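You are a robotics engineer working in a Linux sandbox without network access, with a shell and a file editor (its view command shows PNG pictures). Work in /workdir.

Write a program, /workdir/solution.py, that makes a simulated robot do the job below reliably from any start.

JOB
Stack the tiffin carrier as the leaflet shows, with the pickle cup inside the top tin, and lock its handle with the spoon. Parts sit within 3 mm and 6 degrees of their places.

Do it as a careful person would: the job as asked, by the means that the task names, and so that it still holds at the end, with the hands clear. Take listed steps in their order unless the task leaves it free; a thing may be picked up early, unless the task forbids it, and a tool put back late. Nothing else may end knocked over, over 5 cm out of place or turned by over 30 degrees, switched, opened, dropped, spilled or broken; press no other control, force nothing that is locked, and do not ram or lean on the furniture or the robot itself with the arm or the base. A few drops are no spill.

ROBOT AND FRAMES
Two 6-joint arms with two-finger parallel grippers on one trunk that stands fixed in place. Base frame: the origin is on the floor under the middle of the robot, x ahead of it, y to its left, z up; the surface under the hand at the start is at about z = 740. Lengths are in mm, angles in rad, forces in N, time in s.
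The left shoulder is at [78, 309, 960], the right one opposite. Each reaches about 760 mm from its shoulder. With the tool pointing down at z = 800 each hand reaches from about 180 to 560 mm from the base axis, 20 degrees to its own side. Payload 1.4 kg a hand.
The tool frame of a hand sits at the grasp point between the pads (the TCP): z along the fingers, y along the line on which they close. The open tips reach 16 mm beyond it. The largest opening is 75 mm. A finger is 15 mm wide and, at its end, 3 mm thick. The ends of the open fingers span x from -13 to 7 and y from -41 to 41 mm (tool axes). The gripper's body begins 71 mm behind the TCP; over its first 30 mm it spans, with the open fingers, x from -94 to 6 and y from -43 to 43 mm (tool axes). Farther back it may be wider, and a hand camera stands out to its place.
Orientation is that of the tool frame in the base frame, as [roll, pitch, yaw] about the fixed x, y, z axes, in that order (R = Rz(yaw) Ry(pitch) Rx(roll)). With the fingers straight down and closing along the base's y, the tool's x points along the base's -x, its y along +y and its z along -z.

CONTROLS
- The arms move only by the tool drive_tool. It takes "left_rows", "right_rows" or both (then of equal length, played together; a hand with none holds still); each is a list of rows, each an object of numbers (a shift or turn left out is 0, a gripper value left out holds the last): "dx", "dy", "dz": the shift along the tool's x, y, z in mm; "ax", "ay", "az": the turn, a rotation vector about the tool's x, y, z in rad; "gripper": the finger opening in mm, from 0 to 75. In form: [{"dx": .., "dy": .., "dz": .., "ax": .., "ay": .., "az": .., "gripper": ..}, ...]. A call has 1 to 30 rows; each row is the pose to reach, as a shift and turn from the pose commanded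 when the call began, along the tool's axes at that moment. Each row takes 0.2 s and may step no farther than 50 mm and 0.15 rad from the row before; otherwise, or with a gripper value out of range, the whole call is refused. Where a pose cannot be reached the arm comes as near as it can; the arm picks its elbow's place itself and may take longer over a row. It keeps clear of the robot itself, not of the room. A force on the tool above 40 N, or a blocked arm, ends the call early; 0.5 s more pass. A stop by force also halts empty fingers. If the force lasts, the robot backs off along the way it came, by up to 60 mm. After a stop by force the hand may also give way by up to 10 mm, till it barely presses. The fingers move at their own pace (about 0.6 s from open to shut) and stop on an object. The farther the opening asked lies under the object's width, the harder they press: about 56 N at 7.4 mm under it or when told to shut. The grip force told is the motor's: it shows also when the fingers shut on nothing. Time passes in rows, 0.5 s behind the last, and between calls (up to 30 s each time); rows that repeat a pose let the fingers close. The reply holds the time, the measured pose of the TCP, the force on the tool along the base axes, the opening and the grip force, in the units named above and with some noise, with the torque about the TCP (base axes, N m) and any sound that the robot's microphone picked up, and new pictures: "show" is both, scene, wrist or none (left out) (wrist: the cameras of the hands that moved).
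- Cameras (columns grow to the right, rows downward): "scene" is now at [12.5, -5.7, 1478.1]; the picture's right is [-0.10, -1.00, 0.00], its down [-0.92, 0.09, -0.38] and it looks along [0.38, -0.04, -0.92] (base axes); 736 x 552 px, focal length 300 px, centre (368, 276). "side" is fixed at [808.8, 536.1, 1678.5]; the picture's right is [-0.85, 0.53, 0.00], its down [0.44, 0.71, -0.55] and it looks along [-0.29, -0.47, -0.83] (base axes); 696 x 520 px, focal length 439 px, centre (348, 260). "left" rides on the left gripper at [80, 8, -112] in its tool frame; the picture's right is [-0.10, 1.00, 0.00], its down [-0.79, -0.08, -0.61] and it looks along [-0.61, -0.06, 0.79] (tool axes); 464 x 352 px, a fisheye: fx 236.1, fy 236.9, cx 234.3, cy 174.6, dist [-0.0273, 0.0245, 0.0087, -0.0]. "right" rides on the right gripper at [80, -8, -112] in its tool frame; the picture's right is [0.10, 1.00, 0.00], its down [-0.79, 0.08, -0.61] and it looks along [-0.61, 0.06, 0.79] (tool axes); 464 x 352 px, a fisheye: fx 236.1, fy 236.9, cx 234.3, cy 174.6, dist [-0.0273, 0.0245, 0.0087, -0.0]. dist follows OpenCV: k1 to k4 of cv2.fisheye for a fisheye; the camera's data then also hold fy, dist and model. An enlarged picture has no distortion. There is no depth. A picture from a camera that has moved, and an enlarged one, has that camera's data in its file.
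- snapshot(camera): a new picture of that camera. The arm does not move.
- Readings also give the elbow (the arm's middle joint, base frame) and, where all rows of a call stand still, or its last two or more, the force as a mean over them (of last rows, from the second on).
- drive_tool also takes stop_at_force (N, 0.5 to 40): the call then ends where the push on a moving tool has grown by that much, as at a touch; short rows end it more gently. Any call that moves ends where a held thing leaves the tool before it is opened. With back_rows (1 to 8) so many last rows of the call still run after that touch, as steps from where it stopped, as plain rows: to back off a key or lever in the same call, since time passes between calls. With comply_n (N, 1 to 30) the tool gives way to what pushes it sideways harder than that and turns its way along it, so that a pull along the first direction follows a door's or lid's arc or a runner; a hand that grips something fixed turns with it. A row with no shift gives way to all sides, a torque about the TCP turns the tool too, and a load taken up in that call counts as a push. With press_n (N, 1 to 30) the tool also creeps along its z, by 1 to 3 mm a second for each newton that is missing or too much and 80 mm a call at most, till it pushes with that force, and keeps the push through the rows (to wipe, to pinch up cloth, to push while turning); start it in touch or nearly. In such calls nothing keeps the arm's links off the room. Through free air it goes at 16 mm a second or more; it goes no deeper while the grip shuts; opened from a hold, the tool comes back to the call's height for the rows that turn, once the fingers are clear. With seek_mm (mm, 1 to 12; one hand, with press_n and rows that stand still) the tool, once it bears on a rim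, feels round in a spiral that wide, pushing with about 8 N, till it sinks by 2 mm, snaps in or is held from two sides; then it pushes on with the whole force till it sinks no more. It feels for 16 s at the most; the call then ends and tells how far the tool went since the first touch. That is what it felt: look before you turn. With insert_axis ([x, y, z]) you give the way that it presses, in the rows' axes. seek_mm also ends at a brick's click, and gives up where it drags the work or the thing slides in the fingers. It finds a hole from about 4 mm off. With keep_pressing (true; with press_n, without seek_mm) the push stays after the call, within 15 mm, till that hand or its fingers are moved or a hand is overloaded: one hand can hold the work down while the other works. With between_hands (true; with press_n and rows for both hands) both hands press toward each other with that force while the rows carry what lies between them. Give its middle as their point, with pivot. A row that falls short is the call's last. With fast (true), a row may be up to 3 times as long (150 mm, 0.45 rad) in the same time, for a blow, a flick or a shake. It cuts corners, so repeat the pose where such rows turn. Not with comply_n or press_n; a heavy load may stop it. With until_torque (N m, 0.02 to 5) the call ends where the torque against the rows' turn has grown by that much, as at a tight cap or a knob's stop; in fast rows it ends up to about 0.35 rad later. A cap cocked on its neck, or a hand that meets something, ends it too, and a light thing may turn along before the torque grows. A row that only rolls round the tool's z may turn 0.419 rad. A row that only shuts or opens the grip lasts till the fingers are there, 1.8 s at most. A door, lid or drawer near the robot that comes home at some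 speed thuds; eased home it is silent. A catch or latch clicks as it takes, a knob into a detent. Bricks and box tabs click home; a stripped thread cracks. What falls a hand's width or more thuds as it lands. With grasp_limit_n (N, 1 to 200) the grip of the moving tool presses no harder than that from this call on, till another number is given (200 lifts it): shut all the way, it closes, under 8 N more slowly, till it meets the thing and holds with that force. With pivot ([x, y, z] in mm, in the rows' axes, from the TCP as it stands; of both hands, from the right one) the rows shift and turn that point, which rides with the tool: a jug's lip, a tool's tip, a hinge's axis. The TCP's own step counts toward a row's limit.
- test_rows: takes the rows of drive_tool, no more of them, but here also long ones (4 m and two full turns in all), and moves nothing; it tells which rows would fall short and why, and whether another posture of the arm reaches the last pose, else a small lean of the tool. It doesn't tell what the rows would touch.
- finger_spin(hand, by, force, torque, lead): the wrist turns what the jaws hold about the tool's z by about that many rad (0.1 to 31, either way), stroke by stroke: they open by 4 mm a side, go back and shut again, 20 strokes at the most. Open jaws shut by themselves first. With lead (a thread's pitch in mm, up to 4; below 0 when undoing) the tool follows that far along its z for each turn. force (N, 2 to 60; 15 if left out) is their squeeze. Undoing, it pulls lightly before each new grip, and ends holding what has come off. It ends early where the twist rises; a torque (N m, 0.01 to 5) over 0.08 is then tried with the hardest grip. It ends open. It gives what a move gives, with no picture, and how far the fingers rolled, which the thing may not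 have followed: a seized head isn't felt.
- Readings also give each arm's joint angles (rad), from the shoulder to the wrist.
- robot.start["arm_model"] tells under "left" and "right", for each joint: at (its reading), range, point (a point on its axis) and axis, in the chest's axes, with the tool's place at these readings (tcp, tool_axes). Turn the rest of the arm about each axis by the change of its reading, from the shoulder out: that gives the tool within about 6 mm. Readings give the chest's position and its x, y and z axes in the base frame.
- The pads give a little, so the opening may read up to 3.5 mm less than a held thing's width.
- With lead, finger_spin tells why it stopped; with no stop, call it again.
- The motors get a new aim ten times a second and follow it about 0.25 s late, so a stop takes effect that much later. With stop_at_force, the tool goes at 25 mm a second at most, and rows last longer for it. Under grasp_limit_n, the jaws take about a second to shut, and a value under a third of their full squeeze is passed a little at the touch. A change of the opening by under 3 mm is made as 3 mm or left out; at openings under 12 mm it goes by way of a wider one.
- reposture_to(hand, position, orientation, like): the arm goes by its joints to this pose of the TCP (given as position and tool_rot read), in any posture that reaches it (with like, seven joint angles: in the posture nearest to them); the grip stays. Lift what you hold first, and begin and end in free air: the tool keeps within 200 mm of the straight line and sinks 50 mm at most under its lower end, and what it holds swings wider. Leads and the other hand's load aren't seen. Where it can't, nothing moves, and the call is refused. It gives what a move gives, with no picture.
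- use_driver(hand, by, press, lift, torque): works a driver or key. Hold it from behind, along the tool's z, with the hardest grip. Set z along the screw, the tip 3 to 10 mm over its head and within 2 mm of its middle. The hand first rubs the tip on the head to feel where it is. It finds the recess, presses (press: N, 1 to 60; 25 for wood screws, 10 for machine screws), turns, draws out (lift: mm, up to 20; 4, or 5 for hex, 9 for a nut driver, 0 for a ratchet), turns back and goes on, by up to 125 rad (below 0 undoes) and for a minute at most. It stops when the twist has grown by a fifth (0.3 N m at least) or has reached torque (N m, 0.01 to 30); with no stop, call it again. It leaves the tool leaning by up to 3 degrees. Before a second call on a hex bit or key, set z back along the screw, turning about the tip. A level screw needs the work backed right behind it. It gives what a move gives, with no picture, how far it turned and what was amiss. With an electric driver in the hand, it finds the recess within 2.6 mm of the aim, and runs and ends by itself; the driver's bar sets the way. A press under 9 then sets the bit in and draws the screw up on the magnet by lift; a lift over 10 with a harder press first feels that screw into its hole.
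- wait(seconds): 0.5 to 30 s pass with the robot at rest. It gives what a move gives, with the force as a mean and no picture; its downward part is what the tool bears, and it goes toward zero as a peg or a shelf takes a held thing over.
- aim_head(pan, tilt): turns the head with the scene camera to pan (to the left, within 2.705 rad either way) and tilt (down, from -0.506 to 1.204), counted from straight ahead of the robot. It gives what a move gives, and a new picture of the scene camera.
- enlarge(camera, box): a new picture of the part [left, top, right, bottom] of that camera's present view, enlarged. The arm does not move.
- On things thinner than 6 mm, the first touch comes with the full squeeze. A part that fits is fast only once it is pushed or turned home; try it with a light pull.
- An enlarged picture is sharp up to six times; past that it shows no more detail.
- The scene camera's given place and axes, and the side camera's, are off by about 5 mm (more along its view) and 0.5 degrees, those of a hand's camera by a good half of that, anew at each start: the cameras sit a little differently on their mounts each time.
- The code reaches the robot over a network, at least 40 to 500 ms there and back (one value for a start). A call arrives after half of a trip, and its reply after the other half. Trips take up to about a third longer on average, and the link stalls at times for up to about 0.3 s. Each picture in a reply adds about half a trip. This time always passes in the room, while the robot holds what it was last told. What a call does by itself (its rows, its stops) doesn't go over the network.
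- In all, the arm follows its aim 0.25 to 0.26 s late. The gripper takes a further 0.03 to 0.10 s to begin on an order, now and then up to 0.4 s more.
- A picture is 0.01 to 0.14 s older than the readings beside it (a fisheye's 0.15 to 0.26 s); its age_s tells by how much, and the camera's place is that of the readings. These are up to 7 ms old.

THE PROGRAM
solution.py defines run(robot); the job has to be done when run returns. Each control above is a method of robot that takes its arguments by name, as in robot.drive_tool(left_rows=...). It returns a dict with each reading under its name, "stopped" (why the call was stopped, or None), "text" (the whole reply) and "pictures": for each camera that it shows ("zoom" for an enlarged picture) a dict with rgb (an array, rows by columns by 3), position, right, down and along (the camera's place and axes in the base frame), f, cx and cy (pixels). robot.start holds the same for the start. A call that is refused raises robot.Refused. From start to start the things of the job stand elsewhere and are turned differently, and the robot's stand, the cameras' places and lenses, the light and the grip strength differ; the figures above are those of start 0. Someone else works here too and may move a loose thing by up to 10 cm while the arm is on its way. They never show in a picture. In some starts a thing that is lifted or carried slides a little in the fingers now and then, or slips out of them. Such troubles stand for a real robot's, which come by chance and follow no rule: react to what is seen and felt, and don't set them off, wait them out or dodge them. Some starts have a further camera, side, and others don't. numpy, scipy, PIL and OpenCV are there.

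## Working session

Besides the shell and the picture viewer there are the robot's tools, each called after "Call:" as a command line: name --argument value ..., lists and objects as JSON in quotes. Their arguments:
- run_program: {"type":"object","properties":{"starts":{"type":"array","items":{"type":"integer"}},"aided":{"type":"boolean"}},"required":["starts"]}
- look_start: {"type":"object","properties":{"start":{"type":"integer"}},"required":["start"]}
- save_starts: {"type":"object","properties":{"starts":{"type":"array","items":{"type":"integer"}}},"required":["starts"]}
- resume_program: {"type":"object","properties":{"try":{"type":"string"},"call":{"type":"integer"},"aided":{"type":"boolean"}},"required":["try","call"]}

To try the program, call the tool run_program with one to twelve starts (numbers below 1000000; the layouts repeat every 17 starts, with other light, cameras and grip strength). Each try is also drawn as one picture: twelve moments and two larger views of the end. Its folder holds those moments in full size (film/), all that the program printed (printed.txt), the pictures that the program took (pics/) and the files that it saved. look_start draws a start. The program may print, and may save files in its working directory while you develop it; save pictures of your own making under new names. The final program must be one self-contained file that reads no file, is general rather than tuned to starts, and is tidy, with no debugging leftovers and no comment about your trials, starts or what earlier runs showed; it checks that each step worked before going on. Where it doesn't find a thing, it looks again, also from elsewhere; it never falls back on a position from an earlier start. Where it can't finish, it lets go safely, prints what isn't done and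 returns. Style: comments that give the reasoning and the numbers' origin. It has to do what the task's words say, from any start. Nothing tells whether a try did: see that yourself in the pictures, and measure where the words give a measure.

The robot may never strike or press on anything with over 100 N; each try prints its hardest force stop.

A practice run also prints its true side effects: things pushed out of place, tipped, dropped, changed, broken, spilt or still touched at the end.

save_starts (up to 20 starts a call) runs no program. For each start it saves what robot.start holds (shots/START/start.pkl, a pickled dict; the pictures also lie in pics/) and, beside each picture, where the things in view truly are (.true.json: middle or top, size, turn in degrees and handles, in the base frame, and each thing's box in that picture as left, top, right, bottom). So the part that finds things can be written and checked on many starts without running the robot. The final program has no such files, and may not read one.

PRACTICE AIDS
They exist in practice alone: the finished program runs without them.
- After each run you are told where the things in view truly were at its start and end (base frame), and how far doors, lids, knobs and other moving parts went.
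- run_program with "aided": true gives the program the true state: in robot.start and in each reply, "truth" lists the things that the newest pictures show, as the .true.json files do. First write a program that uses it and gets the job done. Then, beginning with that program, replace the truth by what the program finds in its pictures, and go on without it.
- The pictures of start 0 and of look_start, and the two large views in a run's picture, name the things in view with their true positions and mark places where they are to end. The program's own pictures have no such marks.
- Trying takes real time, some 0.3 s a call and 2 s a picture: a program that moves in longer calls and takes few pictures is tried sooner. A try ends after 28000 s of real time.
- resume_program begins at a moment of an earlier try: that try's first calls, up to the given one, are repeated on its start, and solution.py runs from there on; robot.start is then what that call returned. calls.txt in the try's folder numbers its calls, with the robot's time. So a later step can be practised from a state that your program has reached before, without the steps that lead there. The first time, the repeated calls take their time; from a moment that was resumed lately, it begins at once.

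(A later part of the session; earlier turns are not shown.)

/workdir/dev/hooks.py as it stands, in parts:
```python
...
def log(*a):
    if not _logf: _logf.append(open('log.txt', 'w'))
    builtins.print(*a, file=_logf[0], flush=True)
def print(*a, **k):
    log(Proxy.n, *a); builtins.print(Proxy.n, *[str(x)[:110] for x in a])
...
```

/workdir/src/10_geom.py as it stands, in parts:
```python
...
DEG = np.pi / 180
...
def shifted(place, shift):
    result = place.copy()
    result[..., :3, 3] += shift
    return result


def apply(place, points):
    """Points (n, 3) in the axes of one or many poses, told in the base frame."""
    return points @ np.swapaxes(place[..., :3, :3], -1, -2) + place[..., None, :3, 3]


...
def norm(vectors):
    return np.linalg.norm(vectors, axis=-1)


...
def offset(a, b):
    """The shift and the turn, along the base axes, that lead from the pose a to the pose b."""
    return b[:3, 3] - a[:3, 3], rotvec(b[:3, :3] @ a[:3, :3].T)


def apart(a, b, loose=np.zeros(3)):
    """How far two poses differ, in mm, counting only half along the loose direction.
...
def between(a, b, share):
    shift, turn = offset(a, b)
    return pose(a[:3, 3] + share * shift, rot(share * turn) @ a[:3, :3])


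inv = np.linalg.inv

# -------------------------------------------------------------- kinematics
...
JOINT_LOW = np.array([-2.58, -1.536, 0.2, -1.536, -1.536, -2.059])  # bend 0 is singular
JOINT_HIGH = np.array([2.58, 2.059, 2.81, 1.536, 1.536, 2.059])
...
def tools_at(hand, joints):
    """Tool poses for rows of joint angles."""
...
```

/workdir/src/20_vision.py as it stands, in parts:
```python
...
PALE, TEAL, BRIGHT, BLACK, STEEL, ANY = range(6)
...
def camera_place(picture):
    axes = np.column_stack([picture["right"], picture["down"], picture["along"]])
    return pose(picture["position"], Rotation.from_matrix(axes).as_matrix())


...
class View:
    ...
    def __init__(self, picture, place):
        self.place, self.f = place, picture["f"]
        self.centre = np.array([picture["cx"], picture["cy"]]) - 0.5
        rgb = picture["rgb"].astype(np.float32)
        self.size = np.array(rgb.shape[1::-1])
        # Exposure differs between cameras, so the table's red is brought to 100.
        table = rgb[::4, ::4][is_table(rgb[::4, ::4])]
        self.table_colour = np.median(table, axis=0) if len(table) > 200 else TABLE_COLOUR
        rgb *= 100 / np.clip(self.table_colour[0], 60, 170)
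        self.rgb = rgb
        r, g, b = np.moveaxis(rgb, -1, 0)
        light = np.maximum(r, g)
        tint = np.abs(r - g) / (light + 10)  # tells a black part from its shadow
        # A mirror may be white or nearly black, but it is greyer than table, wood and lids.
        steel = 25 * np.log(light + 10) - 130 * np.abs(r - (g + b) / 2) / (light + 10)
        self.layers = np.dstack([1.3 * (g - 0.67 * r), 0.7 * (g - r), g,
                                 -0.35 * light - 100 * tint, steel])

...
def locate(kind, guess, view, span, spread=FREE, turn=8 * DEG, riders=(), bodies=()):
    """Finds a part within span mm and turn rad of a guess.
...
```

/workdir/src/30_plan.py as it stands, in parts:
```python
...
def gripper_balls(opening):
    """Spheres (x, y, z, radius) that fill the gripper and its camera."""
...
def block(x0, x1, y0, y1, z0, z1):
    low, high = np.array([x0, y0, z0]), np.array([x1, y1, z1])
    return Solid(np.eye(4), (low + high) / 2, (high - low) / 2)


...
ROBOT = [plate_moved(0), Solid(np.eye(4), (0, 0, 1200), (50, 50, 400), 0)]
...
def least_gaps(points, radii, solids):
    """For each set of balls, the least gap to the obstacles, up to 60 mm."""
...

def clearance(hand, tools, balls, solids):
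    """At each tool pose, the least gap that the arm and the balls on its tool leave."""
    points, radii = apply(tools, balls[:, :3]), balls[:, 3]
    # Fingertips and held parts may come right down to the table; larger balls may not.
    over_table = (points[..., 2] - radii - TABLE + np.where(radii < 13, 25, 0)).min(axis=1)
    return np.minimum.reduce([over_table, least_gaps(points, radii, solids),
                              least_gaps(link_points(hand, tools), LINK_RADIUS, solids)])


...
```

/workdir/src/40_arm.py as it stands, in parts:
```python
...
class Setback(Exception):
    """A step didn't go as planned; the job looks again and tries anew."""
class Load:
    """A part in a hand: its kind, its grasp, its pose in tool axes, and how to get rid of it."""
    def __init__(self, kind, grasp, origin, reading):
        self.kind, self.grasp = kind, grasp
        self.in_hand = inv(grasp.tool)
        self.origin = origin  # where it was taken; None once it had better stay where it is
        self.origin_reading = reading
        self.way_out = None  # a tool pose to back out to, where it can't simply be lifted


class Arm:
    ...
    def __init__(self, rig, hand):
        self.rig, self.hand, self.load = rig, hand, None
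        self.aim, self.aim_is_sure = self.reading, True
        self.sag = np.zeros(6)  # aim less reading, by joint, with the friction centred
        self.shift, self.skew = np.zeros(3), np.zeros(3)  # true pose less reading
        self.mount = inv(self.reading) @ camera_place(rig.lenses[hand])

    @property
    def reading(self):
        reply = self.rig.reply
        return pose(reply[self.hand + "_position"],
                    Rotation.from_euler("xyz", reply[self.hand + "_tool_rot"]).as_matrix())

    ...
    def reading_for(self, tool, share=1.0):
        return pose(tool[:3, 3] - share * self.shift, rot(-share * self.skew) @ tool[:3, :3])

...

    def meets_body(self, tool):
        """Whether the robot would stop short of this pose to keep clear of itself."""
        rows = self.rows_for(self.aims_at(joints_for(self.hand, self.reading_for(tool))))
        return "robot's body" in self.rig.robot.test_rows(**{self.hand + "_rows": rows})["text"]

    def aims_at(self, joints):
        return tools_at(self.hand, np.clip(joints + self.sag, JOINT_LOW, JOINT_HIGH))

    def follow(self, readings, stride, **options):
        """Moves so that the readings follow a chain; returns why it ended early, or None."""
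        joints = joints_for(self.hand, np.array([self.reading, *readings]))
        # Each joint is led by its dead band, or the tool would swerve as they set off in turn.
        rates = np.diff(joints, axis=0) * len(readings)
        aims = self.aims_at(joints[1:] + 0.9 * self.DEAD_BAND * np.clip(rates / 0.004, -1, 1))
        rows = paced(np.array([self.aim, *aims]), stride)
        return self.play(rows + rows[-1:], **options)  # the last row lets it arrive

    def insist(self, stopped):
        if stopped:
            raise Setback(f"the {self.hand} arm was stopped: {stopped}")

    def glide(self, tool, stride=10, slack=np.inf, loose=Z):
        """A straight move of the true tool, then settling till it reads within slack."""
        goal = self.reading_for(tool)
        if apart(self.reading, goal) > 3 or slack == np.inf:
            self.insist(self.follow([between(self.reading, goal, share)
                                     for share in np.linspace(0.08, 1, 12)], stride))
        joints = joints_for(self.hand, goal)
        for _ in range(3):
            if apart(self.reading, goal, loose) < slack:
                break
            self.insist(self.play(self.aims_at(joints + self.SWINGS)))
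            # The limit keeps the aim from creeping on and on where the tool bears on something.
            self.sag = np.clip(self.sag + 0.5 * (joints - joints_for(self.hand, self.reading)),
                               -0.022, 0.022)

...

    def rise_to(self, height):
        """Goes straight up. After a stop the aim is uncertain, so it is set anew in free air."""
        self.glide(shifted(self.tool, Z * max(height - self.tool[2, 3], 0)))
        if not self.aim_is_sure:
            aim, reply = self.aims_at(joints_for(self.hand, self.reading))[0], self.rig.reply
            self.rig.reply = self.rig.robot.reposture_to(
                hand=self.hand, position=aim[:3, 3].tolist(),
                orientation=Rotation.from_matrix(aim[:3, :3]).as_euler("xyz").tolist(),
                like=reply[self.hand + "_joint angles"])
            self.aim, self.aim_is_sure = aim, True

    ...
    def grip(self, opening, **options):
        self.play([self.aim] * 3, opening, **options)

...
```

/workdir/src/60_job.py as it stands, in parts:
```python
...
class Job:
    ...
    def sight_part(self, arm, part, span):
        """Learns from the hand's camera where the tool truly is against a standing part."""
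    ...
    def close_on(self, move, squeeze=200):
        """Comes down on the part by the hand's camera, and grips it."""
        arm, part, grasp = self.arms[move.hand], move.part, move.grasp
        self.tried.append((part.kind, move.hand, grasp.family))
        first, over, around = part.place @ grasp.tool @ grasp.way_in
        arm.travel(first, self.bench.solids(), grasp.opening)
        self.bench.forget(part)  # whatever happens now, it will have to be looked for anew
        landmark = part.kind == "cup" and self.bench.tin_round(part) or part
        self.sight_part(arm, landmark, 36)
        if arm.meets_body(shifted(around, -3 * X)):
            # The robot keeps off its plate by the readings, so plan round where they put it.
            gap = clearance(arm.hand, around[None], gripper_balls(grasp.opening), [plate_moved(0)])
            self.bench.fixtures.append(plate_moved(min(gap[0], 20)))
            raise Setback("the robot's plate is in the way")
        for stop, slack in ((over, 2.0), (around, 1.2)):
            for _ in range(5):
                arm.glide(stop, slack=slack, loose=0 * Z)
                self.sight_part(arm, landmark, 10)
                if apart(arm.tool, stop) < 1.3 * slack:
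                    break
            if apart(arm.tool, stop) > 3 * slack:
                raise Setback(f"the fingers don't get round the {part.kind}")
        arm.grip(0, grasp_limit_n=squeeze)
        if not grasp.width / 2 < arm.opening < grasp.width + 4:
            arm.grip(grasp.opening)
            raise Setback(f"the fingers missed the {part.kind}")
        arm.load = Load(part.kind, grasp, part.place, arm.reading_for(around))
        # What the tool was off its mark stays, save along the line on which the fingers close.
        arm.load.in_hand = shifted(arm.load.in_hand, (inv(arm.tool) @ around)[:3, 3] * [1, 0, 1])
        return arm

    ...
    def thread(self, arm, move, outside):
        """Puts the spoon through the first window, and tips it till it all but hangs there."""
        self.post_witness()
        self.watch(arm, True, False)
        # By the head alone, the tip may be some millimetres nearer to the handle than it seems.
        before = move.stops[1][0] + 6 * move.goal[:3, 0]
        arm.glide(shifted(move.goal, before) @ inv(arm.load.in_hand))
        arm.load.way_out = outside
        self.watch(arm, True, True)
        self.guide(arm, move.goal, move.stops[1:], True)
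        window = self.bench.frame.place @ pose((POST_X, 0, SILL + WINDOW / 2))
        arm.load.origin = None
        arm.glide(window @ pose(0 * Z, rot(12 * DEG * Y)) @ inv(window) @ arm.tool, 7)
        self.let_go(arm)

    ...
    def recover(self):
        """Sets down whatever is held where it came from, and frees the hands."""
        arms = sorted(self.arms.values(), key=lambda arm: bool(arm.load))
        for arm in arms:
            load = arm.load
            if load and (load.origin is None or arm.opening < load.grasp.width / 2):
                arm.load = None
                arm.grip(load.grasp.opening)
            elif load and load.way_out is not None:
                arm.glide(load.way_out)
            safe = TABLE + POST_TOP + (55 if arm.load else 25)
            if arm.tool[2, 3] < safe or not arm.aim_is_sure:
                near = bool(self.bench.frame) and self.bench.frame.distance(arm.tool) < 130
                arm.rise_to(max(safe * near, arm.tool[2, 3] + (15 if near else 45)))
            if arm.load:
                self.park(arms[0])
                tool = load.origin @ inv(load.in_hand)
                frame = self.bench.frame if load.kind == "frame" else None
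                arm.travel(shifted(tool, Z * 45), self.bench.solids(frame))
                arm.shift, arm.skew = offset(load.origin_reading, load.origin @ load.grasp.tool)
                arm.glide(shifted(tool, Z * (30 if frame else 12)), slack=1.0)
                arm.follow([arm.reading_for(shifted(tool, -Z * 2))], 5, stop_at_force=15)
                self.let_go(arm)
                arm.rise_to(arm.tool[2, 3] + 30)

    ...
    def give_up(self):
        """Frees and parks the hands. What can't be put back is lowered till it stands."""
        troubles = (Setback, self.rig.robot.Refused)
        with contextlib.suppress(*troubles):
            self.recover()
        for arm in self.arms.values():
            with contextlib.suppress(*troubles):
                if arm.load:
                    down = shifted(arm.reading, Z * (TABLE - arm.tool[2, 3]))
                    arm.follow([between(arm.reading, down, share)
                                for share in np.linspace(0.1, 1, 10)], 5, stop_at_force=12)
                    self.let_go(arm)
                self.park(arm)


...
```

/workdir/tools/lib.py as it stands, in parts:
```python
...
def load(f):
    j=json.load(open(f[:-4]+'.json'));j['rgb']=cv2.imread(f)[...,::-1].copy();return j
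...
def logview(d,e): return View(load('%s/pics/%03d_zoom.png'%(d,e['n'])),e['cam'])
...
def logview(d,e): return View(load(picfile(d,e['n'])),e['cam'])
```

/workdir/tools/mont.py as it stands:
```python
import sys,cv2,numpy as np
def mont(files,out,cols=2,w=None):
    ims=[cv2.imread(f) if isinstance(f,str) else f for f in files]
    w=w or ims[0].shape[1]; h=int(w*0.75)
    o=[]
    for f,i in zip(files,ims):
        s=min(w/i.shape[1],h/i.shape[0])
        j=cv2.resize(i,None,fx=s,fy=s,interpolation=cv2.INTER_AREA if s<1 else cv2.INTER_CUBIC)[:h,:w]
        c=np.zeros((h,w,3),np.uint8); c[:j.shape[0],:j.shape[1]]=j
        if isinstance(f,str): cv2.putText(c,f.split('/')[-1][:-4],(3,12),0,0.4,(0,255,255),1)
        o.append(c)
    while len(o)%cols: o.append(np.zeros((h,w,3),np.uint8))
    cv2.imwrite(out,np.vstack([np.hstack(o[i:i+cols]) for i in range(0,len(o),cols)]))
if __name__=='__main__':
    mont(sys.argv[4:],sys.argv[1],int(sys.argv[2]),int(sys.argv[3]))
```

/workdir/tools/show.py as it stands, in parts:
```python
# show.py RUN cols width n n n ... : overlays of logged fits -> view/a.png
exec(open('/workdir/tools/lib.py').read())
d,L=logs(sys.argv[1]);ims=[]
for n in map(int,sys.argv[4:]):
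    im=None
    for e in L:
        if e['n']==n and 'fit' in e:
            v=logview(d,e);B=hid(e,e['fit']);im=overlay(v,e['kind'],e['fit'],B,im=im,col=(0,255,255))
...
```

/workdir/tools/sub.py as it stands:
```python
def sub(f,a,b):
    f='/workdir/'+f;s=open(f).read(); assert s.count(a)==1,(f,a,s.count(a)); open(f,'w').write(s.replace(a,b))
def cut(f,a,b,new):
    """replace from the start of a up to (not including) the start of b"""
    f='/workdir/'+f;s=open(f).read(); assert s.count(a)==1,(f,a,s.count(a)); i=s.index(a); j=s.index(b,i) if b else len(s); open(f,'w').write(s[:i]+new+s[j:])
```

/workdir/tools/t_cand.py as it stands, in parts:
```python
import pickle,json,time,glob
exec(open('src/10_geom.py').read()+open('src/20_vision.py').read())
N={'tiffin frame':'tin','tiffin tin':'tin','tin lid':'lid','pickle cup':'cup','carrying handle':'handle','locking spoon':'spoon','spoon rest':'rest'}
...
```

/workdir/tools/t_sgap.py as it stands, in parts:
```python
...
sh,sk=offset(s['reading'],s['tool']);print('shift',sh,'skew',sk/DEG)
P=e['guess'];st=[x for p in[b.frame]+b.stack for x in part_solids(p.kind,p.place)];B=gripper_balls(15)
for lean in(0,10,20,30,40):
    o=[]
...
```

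```bash
cd /workdir; cp -r src bak/src_run041; cat tools/state.py; cat > tools/t_gap2.py <<'E'
# reading-space plate gap at the first spoon pick of each run
exec(open('/workdir/tools/lib.py').read())
B=gripper_balls(15)
for d in sorted(glob.glob('runs/'+sys.argv[1])):
    if not os.path.exists(d+'/log.pkl'): continue
    L=pickle.load(open(d+'/log.pkl','rb'));st=int(d.split('start')[1]);last=None
    for a,b in zip(L,L[1:]):
        if a['who']=='sight_part' and a['kind']=='spoon' and b['who']=='seen' and a['guess'][2,3]<800: last=a,b
        if a['who']=='sight_load' and a['kind']=='spoon': break
    if last and last[0]['guess'][0,3]<240:
        a,b=last;T=[t for t in a['truth'] or [] if t['name']=='locking spoon'];sh,sk=offset(b['reading'],b['tool'])
        g=lambda T:least_gaps(apply(T[None],B[:,:3]),np.minimum(B[:,3],13),ROBOT[:1])[0]
        print(d[5:],st%17,'est',a['guess'][:2,3],'true',T and T[0]['centre'][:2],'shift',sh,'skew',sk/DEG,'gap est %.0f read %.0f'%(g(b['tool']),g(b['reading'])))
E
sed -i 's/^B=gripper/import os\nB=gripper/' tools/t_gap2.py; python3 tools/t_gap2.py '03[69]*'; python3 tools/t_gap2.py '04[01]*'
```

```text
exec(open('/workdir/tools/lib.py').read())
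for f in sorted(glob.glob('src/[4-9]*.py')): exec(compile(open(f).read(),f,'exec'))
_h=open('dev/hooks.py').read();exec(_h[_h.index('def thaw'):_h.index('for _n in')])
def state(run,n):
    d=min(glob.glob('runs/%s*'%run),key=len);S=pickle.load(open(d+'/states.pkl','rb'));k=max(k for k in S if k<=n)
    j=thaw(pickle.loads(S[k]),{})
    C=[l.split() for l in open(d+'/calls.txt')];m=max(int(c[0]) for c in C if c[3]=='snapshot' and int(c[0])<=n)
    j.bench.plan=Plan(View(load(picfile(d,m)),j.rig.head));return j
036_start1 1 est [201.7 126.8] true [207.0, 123.0] shift [-3.   3.6 -7.5] skew [-1.2 -3.7  0.9] gap est 14 read 22
036_start16 16 est [203.7 -42.8] true [215.0, -43.0] shift [-9.1 -3.1 -3.7] skew [-0.6 -1.3 -0.2] gap est 22 read 33
036_start8 8 est [187.4 209.2] true [181.0, 210.0] shift [ 13.3 -13.9 -10.3] skew [-2.7  0.9 -1.2] gap est 21 read 8
039_start35 1 est [209.7 120.6] true [207.0, 123.0] shift [ 2.9 -2.2 -9.6] skew [-0.9 -3.5  0.1] gap est 37 read 30
039_start38 4 est [ 191.2 -102.3] true [198.0, -99.0] shift [ -1.2 -11.4  -3.8] skew [-2.9 -0.6  0.8] gap est 25 read 24
039_start40 6 est [202.5  -0.7] true [196.0, 1.0] shift [ 2.8  2.5 -3.1] skew [ 2.1  0.1 -0.6] gap est 15 read 12
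039_start43 9 est [205.6  95.7] true [209.0, 99.0] shift [-2.3 -0.8 -6.5] skew [ 0.8 -2.3  2.1] gap est 36 read 35
039_start46 12 est [194.9 186.1] true [202.0, 190.0] shift [-11.1  -1.1  -8.4] skew [-1.4 -3.1 -1.6] gap est 25 read 31
039_start47 13 est [195.5  -2.3] true [188.0, 3.0] shift [ 8.6 -7.2 -5.7] skew [-0.2 -3.2  0.1] gap est 11 read 7
039_start49 15 est [200.9  42.6] true [203.0, 42.0] shift [  1.9 -14.   -5.6] skew [-3.4  1.8 -1. ] gap est 24 read 21
039_start8 8 est [188.5 204.2] true [181.0, 209.0] shift [ 15.5 -19.  -10.8] skew [-2.8  0.9 -0.5] gap est 22 read 4
040_start44 10 est [192.9 -53.7] true [194.0, -52.0] shift [-1.9  1.5 -0.5] skew [ 1.5 -0.7  0.9] gap est 21 read 24
040_start50 16 est [214.1 -38.2] true [215.0, -43.0] shift [-0.3  1.9 -3.2] skew [-0.9 -1.  -0.7] gap est 20 read 21
040_start57 6 est [197.9  -0.1] true [196.0, 1.0] shift [-2.8  3.3 -3.5] skew [ 1.9 -1.9 -1.1] gap est 10 read 15
040_start60 9 est [210.8 101.5] true [209.0, 99.0] shift [ 2.6  5.4 -4.8] skew [ 0.5 -2.9  1.5] gap est 27 read 28
040_start63 12 est [207.8 193.2] true [202.0, 190.0] shift [ 2.1  5.8 -8.6] skew [-1.3 -3.5 -1.6] gap est 37 read 31
040_start64 13 est [195.7   5.7] true [188.0, 3.0] shift [ 9.9  0.4 -5.5] skew [-0.3 -3.3  0.5] gap est 13 read 8
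040_start66 15 est [211.   38.8] true [203.0, 42.0] shift [ 11.9 -18.8  -6.5] skew [-3.2  1.5 -2.1] gap est 26 read 16
041_start69 1 est [203.7 121.1] true [207.0, 123.0] shift [-2.4 -2.1 -9.6] skew [-1.  -4.1  0.1] gap est 33 read 31
041_start72 4 est [201.7 -97.8] true [197.0, -99.0] shift [ 9.3 -5.7 -4.7] skew [-2.9 -0.8  1.3] gap est 34 read 24
041_start76 8 est [198.2 209.6] true [181.0, 210.0] shift [ 26.1 -14.2 -10.6] skew [-2.8  0.7 -1.1] gap est 32 read 4
041_start78 10 est [191.3 -49.5] true [194.0, -52.0] shift [8.6 5.9 2.1] skew [-1.6  6.5  0.4] gap est 50 read 42
```

```bash
cd /workdir; python3 tools/t_sgap.py 041_start76 591; n=$(grep -A8 "TAKE.*spoon" runs/040_start64/log.txt | grep sight_part | sed -n 2p | awk '{print $1}'); python3 tools/t_sgap.py 040_start64 $n; cat exp/e31.py
```

```text
shift [ 26.1 -14.2 -10.6] skew [-2.8  0.7 -1.1]
0 -15: p -8 r-25 s 42 j-0.2 | -22: p  4 r-16 s 40 j-0.2 | -30: p 16 r -7 s 39 j-0.2 | -37: p 29 r  2 s 38 j-0.2 | -45: p 30 r  2 s 37 j-0.2 | -52: p 31 r  3 s 22 j-0.2 | -60: p 31 r  4 s  6 j-0.3
10 -15: p -8 r-25 s 42 j0.4 | -22: p  4 r-15 s 41 j0.2 | -30: p 16 r -7 s 40 j-0.2 | -37: p 29 r  1 s 39 j-0.2 | -45: p 30 r  2 s 26 j-0.2 | -52: p 31 r  3 s 10 j-0.2 | -60: p 31 r  4 s -1 j-0.2
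20 -15: p -8 r-24 s 42 j0.8 | -22: p  3 r-15 s 41 j0.7 | -30: p 15 r-10 s 40 j0.6 | -37: p 28 r  1 s 32 j0.5 | -45: p 30 r  2 s 15 j0.3 | -52: p 31 r  3 s  1 j-0.2 | -60: p 31 r  4 s-11 j-0.2
30 -15: p -9 r-24 s 43 j1.1 | -22: p  2 r-19 s 41 j1.0 | -30: p 14 r-13 s 40 j1.0 | -37: p 25 r -1 s 33 j0.9 | -45: p 30 r  2 s 19 j0.8 | -52: p 31 r  3 s  5 j0.6 | -60: p 31 r  4 s -6 j0.4
40 -15: p -9 r-31 s 43 j1.2 | -22: p  1 r-25 s 42 j1.2 | -30: p 12 r-14 s 40 j1.1 | -37: p 22 r -4 s 39 j0.9 | -45: p 30 r  3 s 21 j0.8 | -52: p 31 r  3 s -4 j0.7 | -60: p 31 r  4 s-19 j0.6
shift [ 9.   0.8 -5. ] skew [-0.3 -3.5  0.5]
0 -15: p-11 r-15 s 42 j0.8 | -22: p  1 r -3 s 40 j0.7 | -30: p 13 r  9 s 39 j0.6 | -37: p 25 r 16 s 23 j0.5 | -45: p 27 r 16 s -3 j0.4 | -52: p 28 r 17 s-29 j0.2 | -60: p 28 r 17 s-39 j0.1
10 -15: p-12 r-16 s 42 j0.9 | -22: p -0 r -4 s 41 j0.9 | -30: p 12 r  8 s 38 j0.8 | -37: p 25 r 16 s 13 j0.7 | -45: p 27 r 16 s-13 j0.6 | -52: p 28 r 17 s-38 j0.4 | -60: p 28 r 17 s-49 j0.3
20 -15: p-13 r-18 s 42 j0.7 | -22: p -1 r -6 s 41 j0.8 | -30: p 11 r  6 s 30 j0.9 | -37: p 23 r 15 s -1 j0.9 | -45: p 27 r 16 s-32 j0.8 | -52: p 28 r 17 s-40 j0.6 | -60: p 28 r 17 s-46 j0.5
30 -15: p-14 r-19 s 43 j0.6 | -22: p -3 r -8 s 41 j0.6 | -30: p  8 r  4 s 32 j0.7 | -37: p 20 r 15 s  3 j0.8 | -45: p 27 r 16 s-25 j0.8 | -52: p 28 r 17 s-28 j0.7 | -60: p 28 r 17 s-49 j0.6
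40 -15: p-15 r-20 s 43 j0.4 | -22: p -5 r-10 s 42 j0.5 | -30: p  5 r  0 s 40 j0.5 | -37: p 16 r  8 s 22 j0.6 | -45: p 22 r 13 s  2 j0.7 | -52: p 27 r 17 s-26 j0.6 | -60: p 28 r 17 s-39 j0.5

def _run(robot):
    rig = Rig(robot); arm = rig.arms['right']; out = []
    for opening in (15, 4):
        arm.grip(opening); arm.grip(opening)
        for (y, yaw), z, roll, lean in itertools.product(((210, -90), (-50, -75), (40, -113)), (750, 761, 772, 790, 830), (-22.5, -30, -37.5, -45, -60), (10, 30)):
            if opening == 4 and (yaw != -90 or lean == 10): continue
            g = Grasp('spoon', 0, X * 18, 4.5, np.pi, lean * DEG, 0, -roll * DEG)
            T = np.array([level((x, y, z - 21), yaw * DEG) @ ON_REST @ g.tool for x in (250, 130)])
            if joint_room('right', T).min() < 0.02: continue
            t = robot.test_rows(right_rows=arm.rows_for(np.array([shifted(T[0], Z * 100), *T])))['text']
            m = re.search(r"row 3: the arm would meet.*?short by ([\d.]+)", t)
            if not m: log(opening, y, z, roll, lean, t[:200]); continue
            S = shifted(T[1], X * float(m[1])); B = gripper_balls(opening)
            out.append((opening, y, yaw, z, roll, lean, 130 + float(m[1]), S))
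            log(*out[-1][:-1], '%.1f' % least_gaps(apply(S[None], B[:, :3]), B[:, 3], [plate_moved(0)])[0])
    pickle.dump(out, open('plate.pkl', 'wb'))
```

```bash
cd /workdir; cat > /tmp/fitplate.py <<'E'
exec(open('/workdir/tools/lib.py').read())
D=pickle.load(open('runs/042_start76/plate.pkl','rb'))
def gaps(x1,z0,cap=13):
    s=[block(-80,x1,-440,440,z0,860)]
    o=[]
    for d in D:
        B=gripper_balls(d[0]);o.append(least_gaps(apply(d[-1][None],B[:,:3]),np.minimum(B[:,3],cap),s)[0])
    return np.array(o)
g=gaps(162,785)
for d,x in zip(D,g):
    if d[0]==15 and d[2]==-90 and d[5]==30: print(d[3:7],'%.1f'%x,end=' | ' if d[4]>-60 else '\n')
sel=np.array([d[3]<800 for d in D])
R=[]
for x1 in (140,145,150,155,162):
    for z0 in (775,780,785,790,795,800):
        g=gaps(x1,z0)[sel];R.append((g.std(),x1,z0,g.mean(),g.max(),g.min()))
R.sort();[print(np.array(r)) for r in R[:6]]
E
python3 /tmp/fitplate.py
```

```text
(750, -22.5, 30, 191.0) -2.9 | (750, -30, 30, 181.0) -1.6 | (750, -37.5, 30, 172.0) 1.0 | (750, -45, 30, 166.0) 2.0 | (761, -22.5, 30, 191.0) -2.9 | (761, -30, 30, 181.0) -1.6 | (761, -37.5, 30, 172.0) 1.0 | (761, -45, 30, 167.0) 1.6 | (772, -22.5, 30, 191.0) -2.9 | (772, -30, 30, 181.0) -1.6 | (772, -37.5, 30, 172.0) 1.0 | (772, -45, 30, 168.0) -0.8 | (790, -22.5, 30, 189.0) 2.1 | (790, -30, 30, 181.0) 2.9 | (790, -37.5, 30, 175.0) 1.3 | (790, -45, 30, 175.0) 1.8 | (830, -22.5, 30, 177.0) 0.2 | (830, -30, 30, 175.0) 0.9 | (830, -37.5, 30, 176.0) 2.3 | [  2.8 162.  785.   -0.    6.8  -5. ]
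[  2.8 162.  780.   -0.3   6.8  -5. ]
[  2.8 155.  785.    6.7  13.8   1.7]
[  2.8 150.  790.   11.8  18.8   6.6]
[  2.8 155.  790.    7.   13.8   1.7]
[  2.8 150.  785.   11.5  18.8   6.2]
```

```bash
cd /workdir; python3 - <<'E'
exec(open('tools/sub.py').read())
sub('src/30_plan.py','''def clearance(hand, tools, balls, solids):''','''def off_plate(readings, opening):
    """The poses, moved just so far off the robot's plate that the robot doesn't stop short."""
    balls = gripper_balls(opening)
    points, radii = apply(readings, balls[:, :3]), np.minimum(balls[:, 3], 13)  # no oversize here
    gaps = np.array([least_gaps(points + step, radii, ROBOT[:1]) for step in (0 * X, X, Y, Z)])
    return shifted(readings, (np.maximum(3 - gaps[0], 0) * (gaps[1:] - gaps[0])).T)


def clearance(hand, tools, balls, solids):''')
cut('src/40_arm.py','    def meets_body','    def follow','''    def aims_at(self, joints):
        return off_plate(tools_at(self.hand, np.clip(joints + self.sag, JOINT_LOW, JOINT_HIGH)),
                         self.opening)

''')
sub('src/40_arm.py','''        self.way_out = None  # a tool pose to back out to, where it can't simply be lifted
''','')
sub('src/40_arm.py','''        self.mount = inv(self.reading) @ camera_place(rig.lenses[hand])
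''','''        self.mount = inv(self.reading) @ camera_place(rig.lenses[hand])
        self.way_out = None  # the reading to back out to, while the tool can't simply be lifted
''')
cut('src/60_job.py','        if arm.meets_body(','        arm.grip(0, grasp_limit_n=squeeze)','''        for stop, slack in ((over, 2.0), (around, 1.2)):
            arm.way_out, reading = arm.reading, arm.reading_for(stop)
            if apart(reading, off_plate(reading[None], arm.opening)[0]) > 3 * slack:
                raise Setback("the robot's plate is in the way")
            for _ in range(5):
                arm.glide(stop, slack=slack, loose=0 * Z)
                self.sight_part(arm, landmark, 10)
                if apart(arm.tool, stop) < 1.3 * slack:
                    break
            if apart(arm.tool, stop) > 3.5 * slack:
                raise Setback(f"the fingers don't get round the {part.kind}")
''')
sub('src/60_job.py','''        arm.load = Load(part.kind, grasp, part.place, arm.reading_for(around))
''','''        arm.load, arm.way_out = Load(part.kind, grasp, part.place, arm.reading_for(around)), None
''')
sub('src/60_job.py','''        arm.load.way_out = outside
''','''        arm.way_out = arm.reading_for(outside)
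''')
sub('src/60_job.py','''        arm.load.origin = None
        arm.glide(window @''','''        arm.load.origin = arm.way_out = None
        arm.glide(window @''')
sub('src/60_job.py','''            elif load and load.way_out is not None:
                arm.glide(load.way_out)
''','''            arm.back_out()
''')
sub('src/40_arm.py','''    def rise_to(self, height):''','''    def back_out(self):
        way_out, self.way_out = self.way_out, None
        if way_out is not None:
            self.insist(self.follow(straight(self.reading, way_out), 10))

    def rise_to(self, height):''')
sub('src/40_arm.py','''            self.insist(self.follow([between(self.reading, goal, share)
                                     for share in np.linspace(0.08, 1, 12)], stride))
''','''            self.insist(self.follow(straight(self.reading, goal), stride))
''')
sub('src/60_job.py','''                    arm.follow([between(arm.reading, down, share)
                                for share in np.linspace(0.1, 1, 10)], 5, stop_at_force=12)
''','''                    arm.follow(straight(arm.reading, down), 5, stop_at_force=12)
''')
sub('src/10_geom.py','''inv = np.linalg.inv
''','''def straight(a, b):
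    return [between(a, b, share) for share in np.linspace(0.08, 1, 12)]


inv = np.linalg.inv
''')
E
./mk.sh; python3 tools/show.py 041_start78 1 800 490
```

```text
(no output)
```

View /workdir/view/a.png

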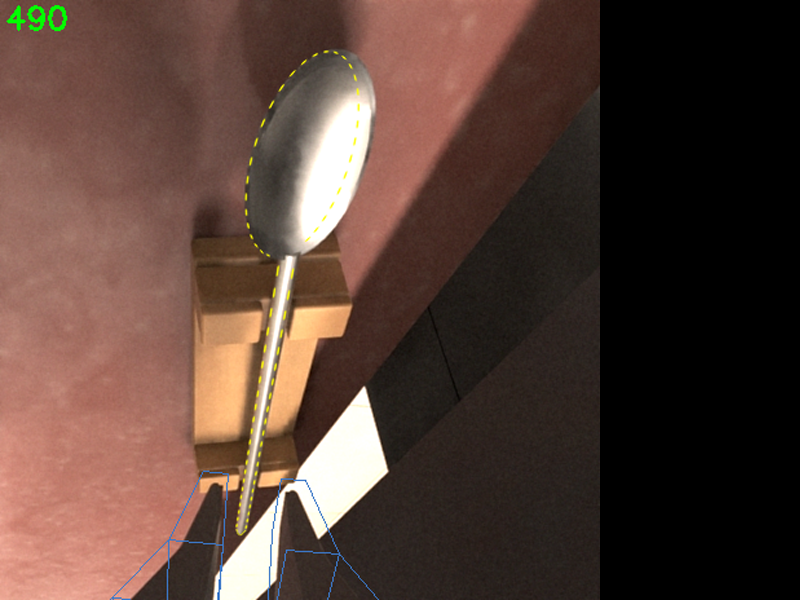

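```bash
cd /workdir; nproc; sed -i 's/steel = 25 \* np.log(light + 10) - 130 \* np.abs(r - (g + b) \/ 2) \/ (light + 10)/steel = (25 * np.log(np.minimum(light, 140) + 10)  # a highlight is no edge\n                 - 130 * np.abs(r - (g + b) \/ 2) \/ (light + 10))/' src/20_vision.py; grep -n -A1 "steel = " src/20_vision.py; time python3 tools/regress.py '04[01]*' spoon sight_part,sight_load,examine | cut -c1-150
```

```text
2
202:        steel = (25 * np.log(np.minimum(light, 140) + 10)  # a highlight is no edge
203-                 - 130 * np.abs(r - (g + b) / 2) / (light + 10))
18 differ
040_start63 560 sight_load spoon 0.80->0.70 d[ 0.  -0.5  0.3] r[-0. -0. -0.]
041_start79 752 sight_part spoon 0.40->0.33 d[11.1 -7.7  4.7] r[-0.2 -0.1 -6.1]
041_start68 735 sight_part spoon 0.73->0.66 d[-10.3  22.3 -31.5] r[ 7.  12.4 -1.9]
041_start68 776 sight_part spoon 0.62->0.60 d[-1.4 -0.  -5.4] r[-3.3 -4.9  1.3]
041_start71 661 sight_part spoon 0.89->0.87 d[ 0.2  0.4 -5.7] r[-5.2 -0.  -0.2]
041_start68 727 sight_part spoon 0.58->0.57 d[  5.  -69.3  22.1] r[-7.9 -9.7  3.4]
040_start44 472 sight_part spoon 0.72->0.72 d[ 0.7 -0.4  0.7] r[-1.   3.6  0.5]
041_start69 709 sight_part spoon 0.81->0.81 d[-0.  -0.3  0.8] r[ 0.5  3.8 -0.1]
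040_start66 726 sight_load spoon 0.51->0.51 d[-0.4  5.2 -2.7] r[ 0.3 -8.6 -0.1]
040_start66 487 examine spoon 0.74->0.74 d[ 0.5 -0.9  9.5] r[-9.4 -7.5 -0.7]
040_start39 21 examine spoon 0.94->0.95 d[-3.7  0.6  9.8] r[ 0.  -0.  -0.1]
041_start74 32 examine spoon 0.81->0.82 d[-0.2  0.3  4.7] r[ 1.5 -1.4  0.1]
041_start68 758 sight_part spoon 0.53->0.58 d[ -6.9  36.  -21.9] r[ 6.4 -3.9 -2.6]
041_start68 707 sight_part spoon 0.58->0.65 d[-10.3  24.9 -31.2] r[10.  12.2 -3.5]
041_start78 490 sight_part spoon 0.67->0.74 d[  8.5 -12.1  16. ] r[-5.9  1.4  1.7]
041_start71 612 sight_part spoon 0.86->0.93 d[-0.4 -0.4  6.5] r[4.9 4.9 0.7]
041_start73 575 sight_part spoon 0.80->0.91 d[-0.2 -0.4  0.2] r[-0.3 -0.3  0.1]
040_start66 528 sight_load spoon 0.86->0.98 d[6.8 0.7 6.8] r[ 7.3  1.2 -5.8]
('examine', 'spoon') 65 mean 0.809 0.820 min 0.62 0.63
('sight_part', 'spoon') 380 mean 0.863 0.871 min 0.40 0.33
('sight_load', 'spoon') 98 mean 0.844 0.845 min 0.51 0.51
real	0m48.089s
user	1m29.231s
sys	0m1.074s
```

```bash
cd /workdir; cat tools/refit.py; python3 tools/refit.py 041_start78:490 040_start44:472 041_start73:575
```

```text
# refit.py RUN:n ... : old fit (yellow) and new fit (green) -> view/a.png
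exec(open('/workdir/tools/lib.py').read())
ims=[]
for a in sys.argv[1:]:
    r,n=a.split(':');d,L=logs(r);e=[e for e in L if e['n']==int(n) and 'fit' in e][0];v=logview(d,e)
    f=locate(e['kind'],e['guess'],v,*e['a'],**e['k']);im=overlay(v,e['kind'],e['fit'],hid(e,e['fit']),col=(0,255,255));overlay(v,e['kind'],f.place,hid(e,f.place),im=im);ims.append(im)
    x,y=offset(e['guess'],f.place);print(a,'%.2f/%.2f'%(f.share,f.seen),x,y/DEG)
mont(ims,'view/a.png',min(len(ims),5),340 if len(ims)>3 else 480)
041_start78:490 0.74/0.74 [  7.7 -16.   10.9] [-4.2 -5.1  1.6]
040_start44:472 0.72/0.72 [-1.9  3.6 -4.5] [ 0.3  7.2 -0.9]
041_start73:575 0.91/0.87 [-3.  20.2 13.6] [ 1.4 -3.3  4.9]
```

View /workdir/view/a.png

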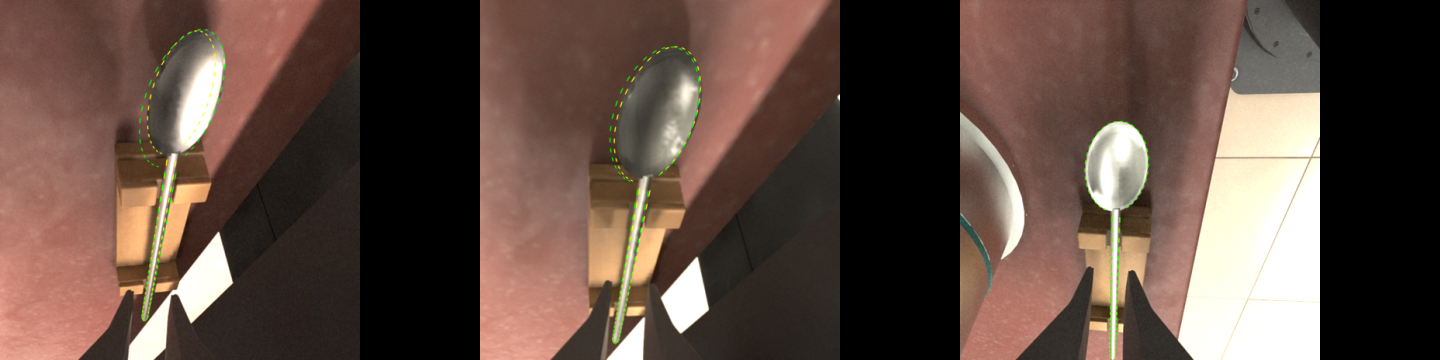

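```bash
cd /workdir; cat tools/lib.py | head -40; cat > tools/t_steel.py <<'E'
# t_steel.py lo hi [gain]: consistency of the spoon fits within each pick, for a variant of the STEEL layer
import os;os.environ['OMP_NUM_THREADS']=os.environ['OPENBLAS_NUM_THREADS']='1'
exec(open('/workdir/tools/lib.py').read())
import multiprocessing
cv2.setNumThreads(0)
P=[]
for d in sorted(glob.glob('runs/039*')+glob.glob('runs/04[01]*')):
    L=pickle.load(open(d+'/log.pkl','rb'));p=[]
    for a,b in zip(L,L[1:]):
        if a['who']=='sight_part' and a['kind']=='spoon' and b['who']=='seen' and a['guess'][2,3]<800: p.append((a,b))
        elif p and a['who']!='seen': break
    if p: P.append((d,p))
V=[tuple(map(float,a.split(','))) for a in sys.argv[1:]]
def one(i):
    d,p=P[i];out=[]
    for a,b in p:
        v=logview(d,a);r,g,bl=np.moveaxis(v.rgb,-1,0);light=np.maximum(r,g);o=[]
        tool=a['fit']@inv(a['guess'])@b['tool']
        for lo,hi,k in V:
            v.layers[...,STEEL]=25*np.log(np.clip(light,lo,hi)+10)-k*np.abs(r-(g+bl)/2)/(light+10)
            f=locate('spoon',a['guess'],v,*a['a'],**a['k']);s,k=offset(b['reading'],a['guess']@inv(f.place)@tool);o.append([f.share,*s,*k/DEG])
        out.append(o)
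    return np.array(out)
R=multiprocessing.Pool().map(one,range(len(P)))
for i,v in enumerate(V):
    D=[(r[:,i,1:]-np.median(r[-3:,:,1:],axis=(0,1))) for r in R];A=np.vstack(D);S=np.concatenate([r[:,i,0] for r in R])
    bad=['%s:%.0f/%.0f'%(P[j][0][-10:],norm(d[:,:3]).max(),norm(d[:,3:]).max()) for j,d in enumerate(D) if norm(d[:,:3]).max()>5 or norm(d[:,3:]).max()>3.5]
    print(v,'share %.3f min %.2f'%(S.mean(),S.min()),'rms %.2f mm %.2f deg'%(np.sqrt((A[:,:3]**2).sum(1).mean()),np.sqrt((A[:,3:]**2).sum(1).mean())),bad,'78:',[r[0,i] for (d,_),r in zip(P,R) if d.endswith('78')][0])
E
time python3 tools/t_steel.py 0,999,130 0,140,130 70,140,130 100,140,130 100,200,130 80,160,180 110,110,180 100,999,130
```

```text
import pickle,json,time,glob,sys,os
os.chdir('/workdir')
for f in sorted(glob.glob('src/[1-3]*.py')): exec(compile(open(f).read(),f,'exec'))
np.set_printoptions(precision=1,suppress=True,linewidth=190)
sys.path.insert(0,'tools')
from mont import mont
def load(f):
    j=json.load(open(f[:-4]+'.json'));j['rgb']=cv2.imread(f)[...,::-1].copy();return j
def view_of(f):
    p=load(f);return View(p,camera_place(p))
def overlay(view,kind,place,bodies=(),im=None,k=1,col=(0,255,0)):
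    if im is None:
        im=np.clip(view.rgb[...,::-1]*1.2,0,255).astype(np.uint8).copy()
        if k!=1: im=cv2.resize(im,None,fx=k,fy=k,interpolation=cv2.INTER_CUBIC)
    d=Drawn(kind,place,view,bodies)
    for p,a in zip(d.pixels,d.along):
        q=lambda x:tuple(np.rint(((x+.5)*k-.5)*16).astype(int).tolist())
        cv2.line(im,q(p-a*.6),q(p+a*.6),col,1,cv2.LINE_AA,4)
    return im
def cal(kind):
    return [(P,View(load(f),C),f) for k,P,f,C in pickle.load(open('tools/cal.pkl','rb')) if k==kind]
FLAT=(50,50,.01,1e-4,1e-4,.3)
def crop(im,view,pts,k=1,m=10):
    p=view.project(pts)*k;a=np.maximum(p.min(0)-m,0).astype(int);b=(p.max(0)+m).astype(int);return im[a[1]:b[1],a[0]:b[0]]
def sharp_score(kind,C,spread=FLAT):
    s=0
    for P,v,*b in C:
        b=b[0] if b and not isinstance(b[0],str) else []
        fit=refine(kind,P,[(v,b)],spread,(1.6,1.0,.8));d=Drawn(kind,fit.place,v,b);sc=v.scale_at(d.points.mean(0))
        o,h=find_steps(v,d,1.2*sc);s+=np.mean((h>0)/(1+(o/sc/.3)**2))
    return s/len(C)
def tune(kind,make,p,C,spread=FLAT,steps=(.6,.3,.15)):
    def ev(p):
        EDGES[kind]=lambda eye:make(eye,**p);return sharp_score(kind,C,spread)
    best=ev(p);print(round(best,3))
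    for st in steps:
        for rep in range(3):
            ch=False
            for k in p:
                for sg in(1,-1):
(0.0, 999.0, 130.0) share 0.822 min 0.67 rms 2.49 mm 1.78 deg ['39_start35:5/7', '39_start49:9/7', '40_start44:13/8', '40_start63:9/4'] 78: [ 0.7  8.6  5.9  2.1 -1.6  6.5  0.4]
(0.0, 140.0, 130.0) share 0.848 min 0.71 rms 3.14 mm 1.71 deg ['39_start35:5/7', '39_start49:8/6', '40_start44:15/9', '40_start63:10/5', '41_start78:22/6'] 78: [  0.7  -4.   11.6 -14.8   4.2   5.1  -1.6]
(70.0, 140.0, 130.0) share 0.851 min 0.72 rms 3.13 mm 1.80 deg ['39_start49:7/5', '40_start44:14/10', '41_start78:21/6', '41_start79:10/7'] 78: [  0.7  -3.8  11.3 -14.2   4.1   4.8  -1.5]
(100.0, 140.0, 130.0) share 0.857 min 0.72 rms 2.08 mm 1.39 deg ['39_start35:6/7', '39_start49:6/4', '40_start44:13/8', '41_start69:8/7'] 78: [ 0.8  7.4  5.5  2.9 -1.3  5.3  0.4]
(100.0, 200.0, 130.0) share 0.835 min 0.71 rms 1.47 mm 0.80 deg ['40_start44:11/7'] 78: [ 0.7  7.3  5.5  2.9 -1.3  5.2  0.4]
(80.0, 160.0, 180.0) share 0.853 min 0.72 rms 1.94 mm 1.20 deg ['39_start49:6/5', '40_start44:13/8'] 78: [ 0.8  7.8  5.6  2.9 -1.4  5.6  0.4]
(110.0, 110.0, 180.0) share 0.865 min 0.73 rms 2.03 mm 1.37 deg ['39_start35:11/9', '39_start49:8/5', '40_start44:10/4', '41_start76:5/2'] 78: [ 0.8  6.1  5.6  2.5 -1.   4.5  0.4]
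(100.0, 999.0, 130.0) share 0.828 min 0.69 rms 1.93 mm 1.24 deg ['39_start49:11/7', '40_start44:11/7', '40_start57:7/8'] 78: [ 0.7  7.3  5.5  2.8 -1.3  5.3  0.4]
real	1m46.591s
user	3m11.674s
sys	0m0.502s
```

```bash
cd /workdir; python3 - <<'E'
exec(open('tools/sub.py').read())
cut('src/20_vision.py','        steel = (25 *','        self.layers = np.dstack','''        steel = (25 * np.log(np.clip(light, 100, 200) + 10)
                 - 130 * np.abs(r - (g + b) / 2) / (light + 10))
''')
E
time python3 tools/regress.py '04[01]*' spoon sight_part,sight_load,examine,watch | cut -c1-150; ls tools
```

```text
309 differ
041_start72 948 sight_part spoon 1.00->0.53 d[ 8.  -0.5 -2.7] r[-0.7  3.6 -5.9]
041_start72 827 watch spoon 0.84->0.39 d[-12.9  10.6  -0.1] r[ 0.2 -0.2  4.4]
041_start72 1010 sight_load spoon 0.76->0.32 d[ -8.6 -10.4   3.1] r[-4.  -6.6  4.3]
041_start72 1041 sight_load spoon 0.79->0.36 d[-6.6 -1.9 -1. ] r[-2.4 -2.8  4.5]
041_start72 819 watch spoon 0.83->0.42 d[-0.  -2.4 -0.1] r[ 0.3 -0.1 -0. ]
041_start72 901 sight_load spoon 0.80->0.40 d[-2.9 -1.1  0.6] r[-1.1 -2.2  2. ]
041_start72 804 watch spoon 0.85->0.45 d[-0.1 -0.8  0.1] r[ 0.1 -0.  -0.5]
040_start48 647 sight_load spoon 0.82->0.43 d[  9.1 -19.9   4.3] r[-6.5 -6.3 -0.4]
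041_start72 1082 sight_load spoon 0.77->0.39 d[-11.2  -2.8  -1.9] r[-1.2  0.8  0.1]
041_start72 814 watch spoon 0.84->0.45 d[ 8.4  3.9 -0.1] r[ 0.4 -0.1  1.3]
041_start72 1026 sight_part spoon 0.98->0.60 d[-7.2 -0.9 -0.3] r[-2.6 -6.1  4.6]
041_start72 810 watch spoon 0.84->0.45 d[ 8.   4.8 -0.1] r[ 0.2 -0.1  0.6]
040_start66 607 watch spoon 0.65->0.88 d[ 0.5 -0.1  0.1] r[-0.4  0.1  0.3]
040_start63 533 watch spoon 0.71->0.95 d[ 0.  -0.1 -0.1] r[ 0.2 -0.   0.3]
040_start50 539 watch spoon 0.72->0.96 d[-0.1 -0.2  0. ] r[-0.3  0.  -0.3]
040_start50 542 watch spoon 0.72->0.96 d[-0.  -0.1 -0.2] r[ 0.2 -0.   0.2]
040_start63 527 watch spoon 0.71->0.99 d[-0.3 -0.1  0.1] r[-0.3  0.  -0.1]
040_start63 564 watch spoon 0.71->0.99 d[-0.2  0.   0. ] r[ 0. -0.  0.]
040_start50 535 watch spoon 0.66->0.97 d[-0.1 -0.2 -0.1] r[-0.   0.   0.1]
040_start63 520 watch spoon 0.66->0.98 d[-0.1 -0.1 -0.1] r[ 0.3 -0.   0.4]
('examine', 'spoon') 65 mean 0.809 0.818 min 0.62 0.63
('sight_part', 'spoon') 380 mean 0.863 0.803 min 0.40 0.29
('sight_load', 'spoon') 98 mean 0.844 0.745 min 0.51 0.32
('watch', 'spoon') 350 mean 0.850 0.832 min 0.59 0.39
bias.py
cal.pkl
jumps.py
kin0.py
lg.sh
lib.py
m1.py
m2.py
m3.py
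mkcal.py
mont.py
plan_all.sh
refit.py
regress.py
resume.py
show.py
spoons.pkl
state.py
sub.py
t_arr.py
t_cand.py
t_chain.py
t_cup.py
t_cup2.py
t_cup3.py
t_end.py
t_fit.py
t_fit2.py
t_force.py
t_frame.py
t_gap.py
t_gap2.py
t_lean.py
t_lidtin.py
t_links.py
t_map.py
t_pass.py
t_plan.py
t_posts.py
t_probe.py
t_r2.py
t_roll.py
t_room.py
t_rows.py
t_seat.py
t_sgap.py
t_site.py
t_sp2.py
t_sp3.py
t_spoon.py
t_steel.py
t_stereo.py
t_wit.py
t_wood.py
t_wrist.py
truth.py
v.py
real	1m18.542s
user	2m25.765s
sys	0m4.073s
```

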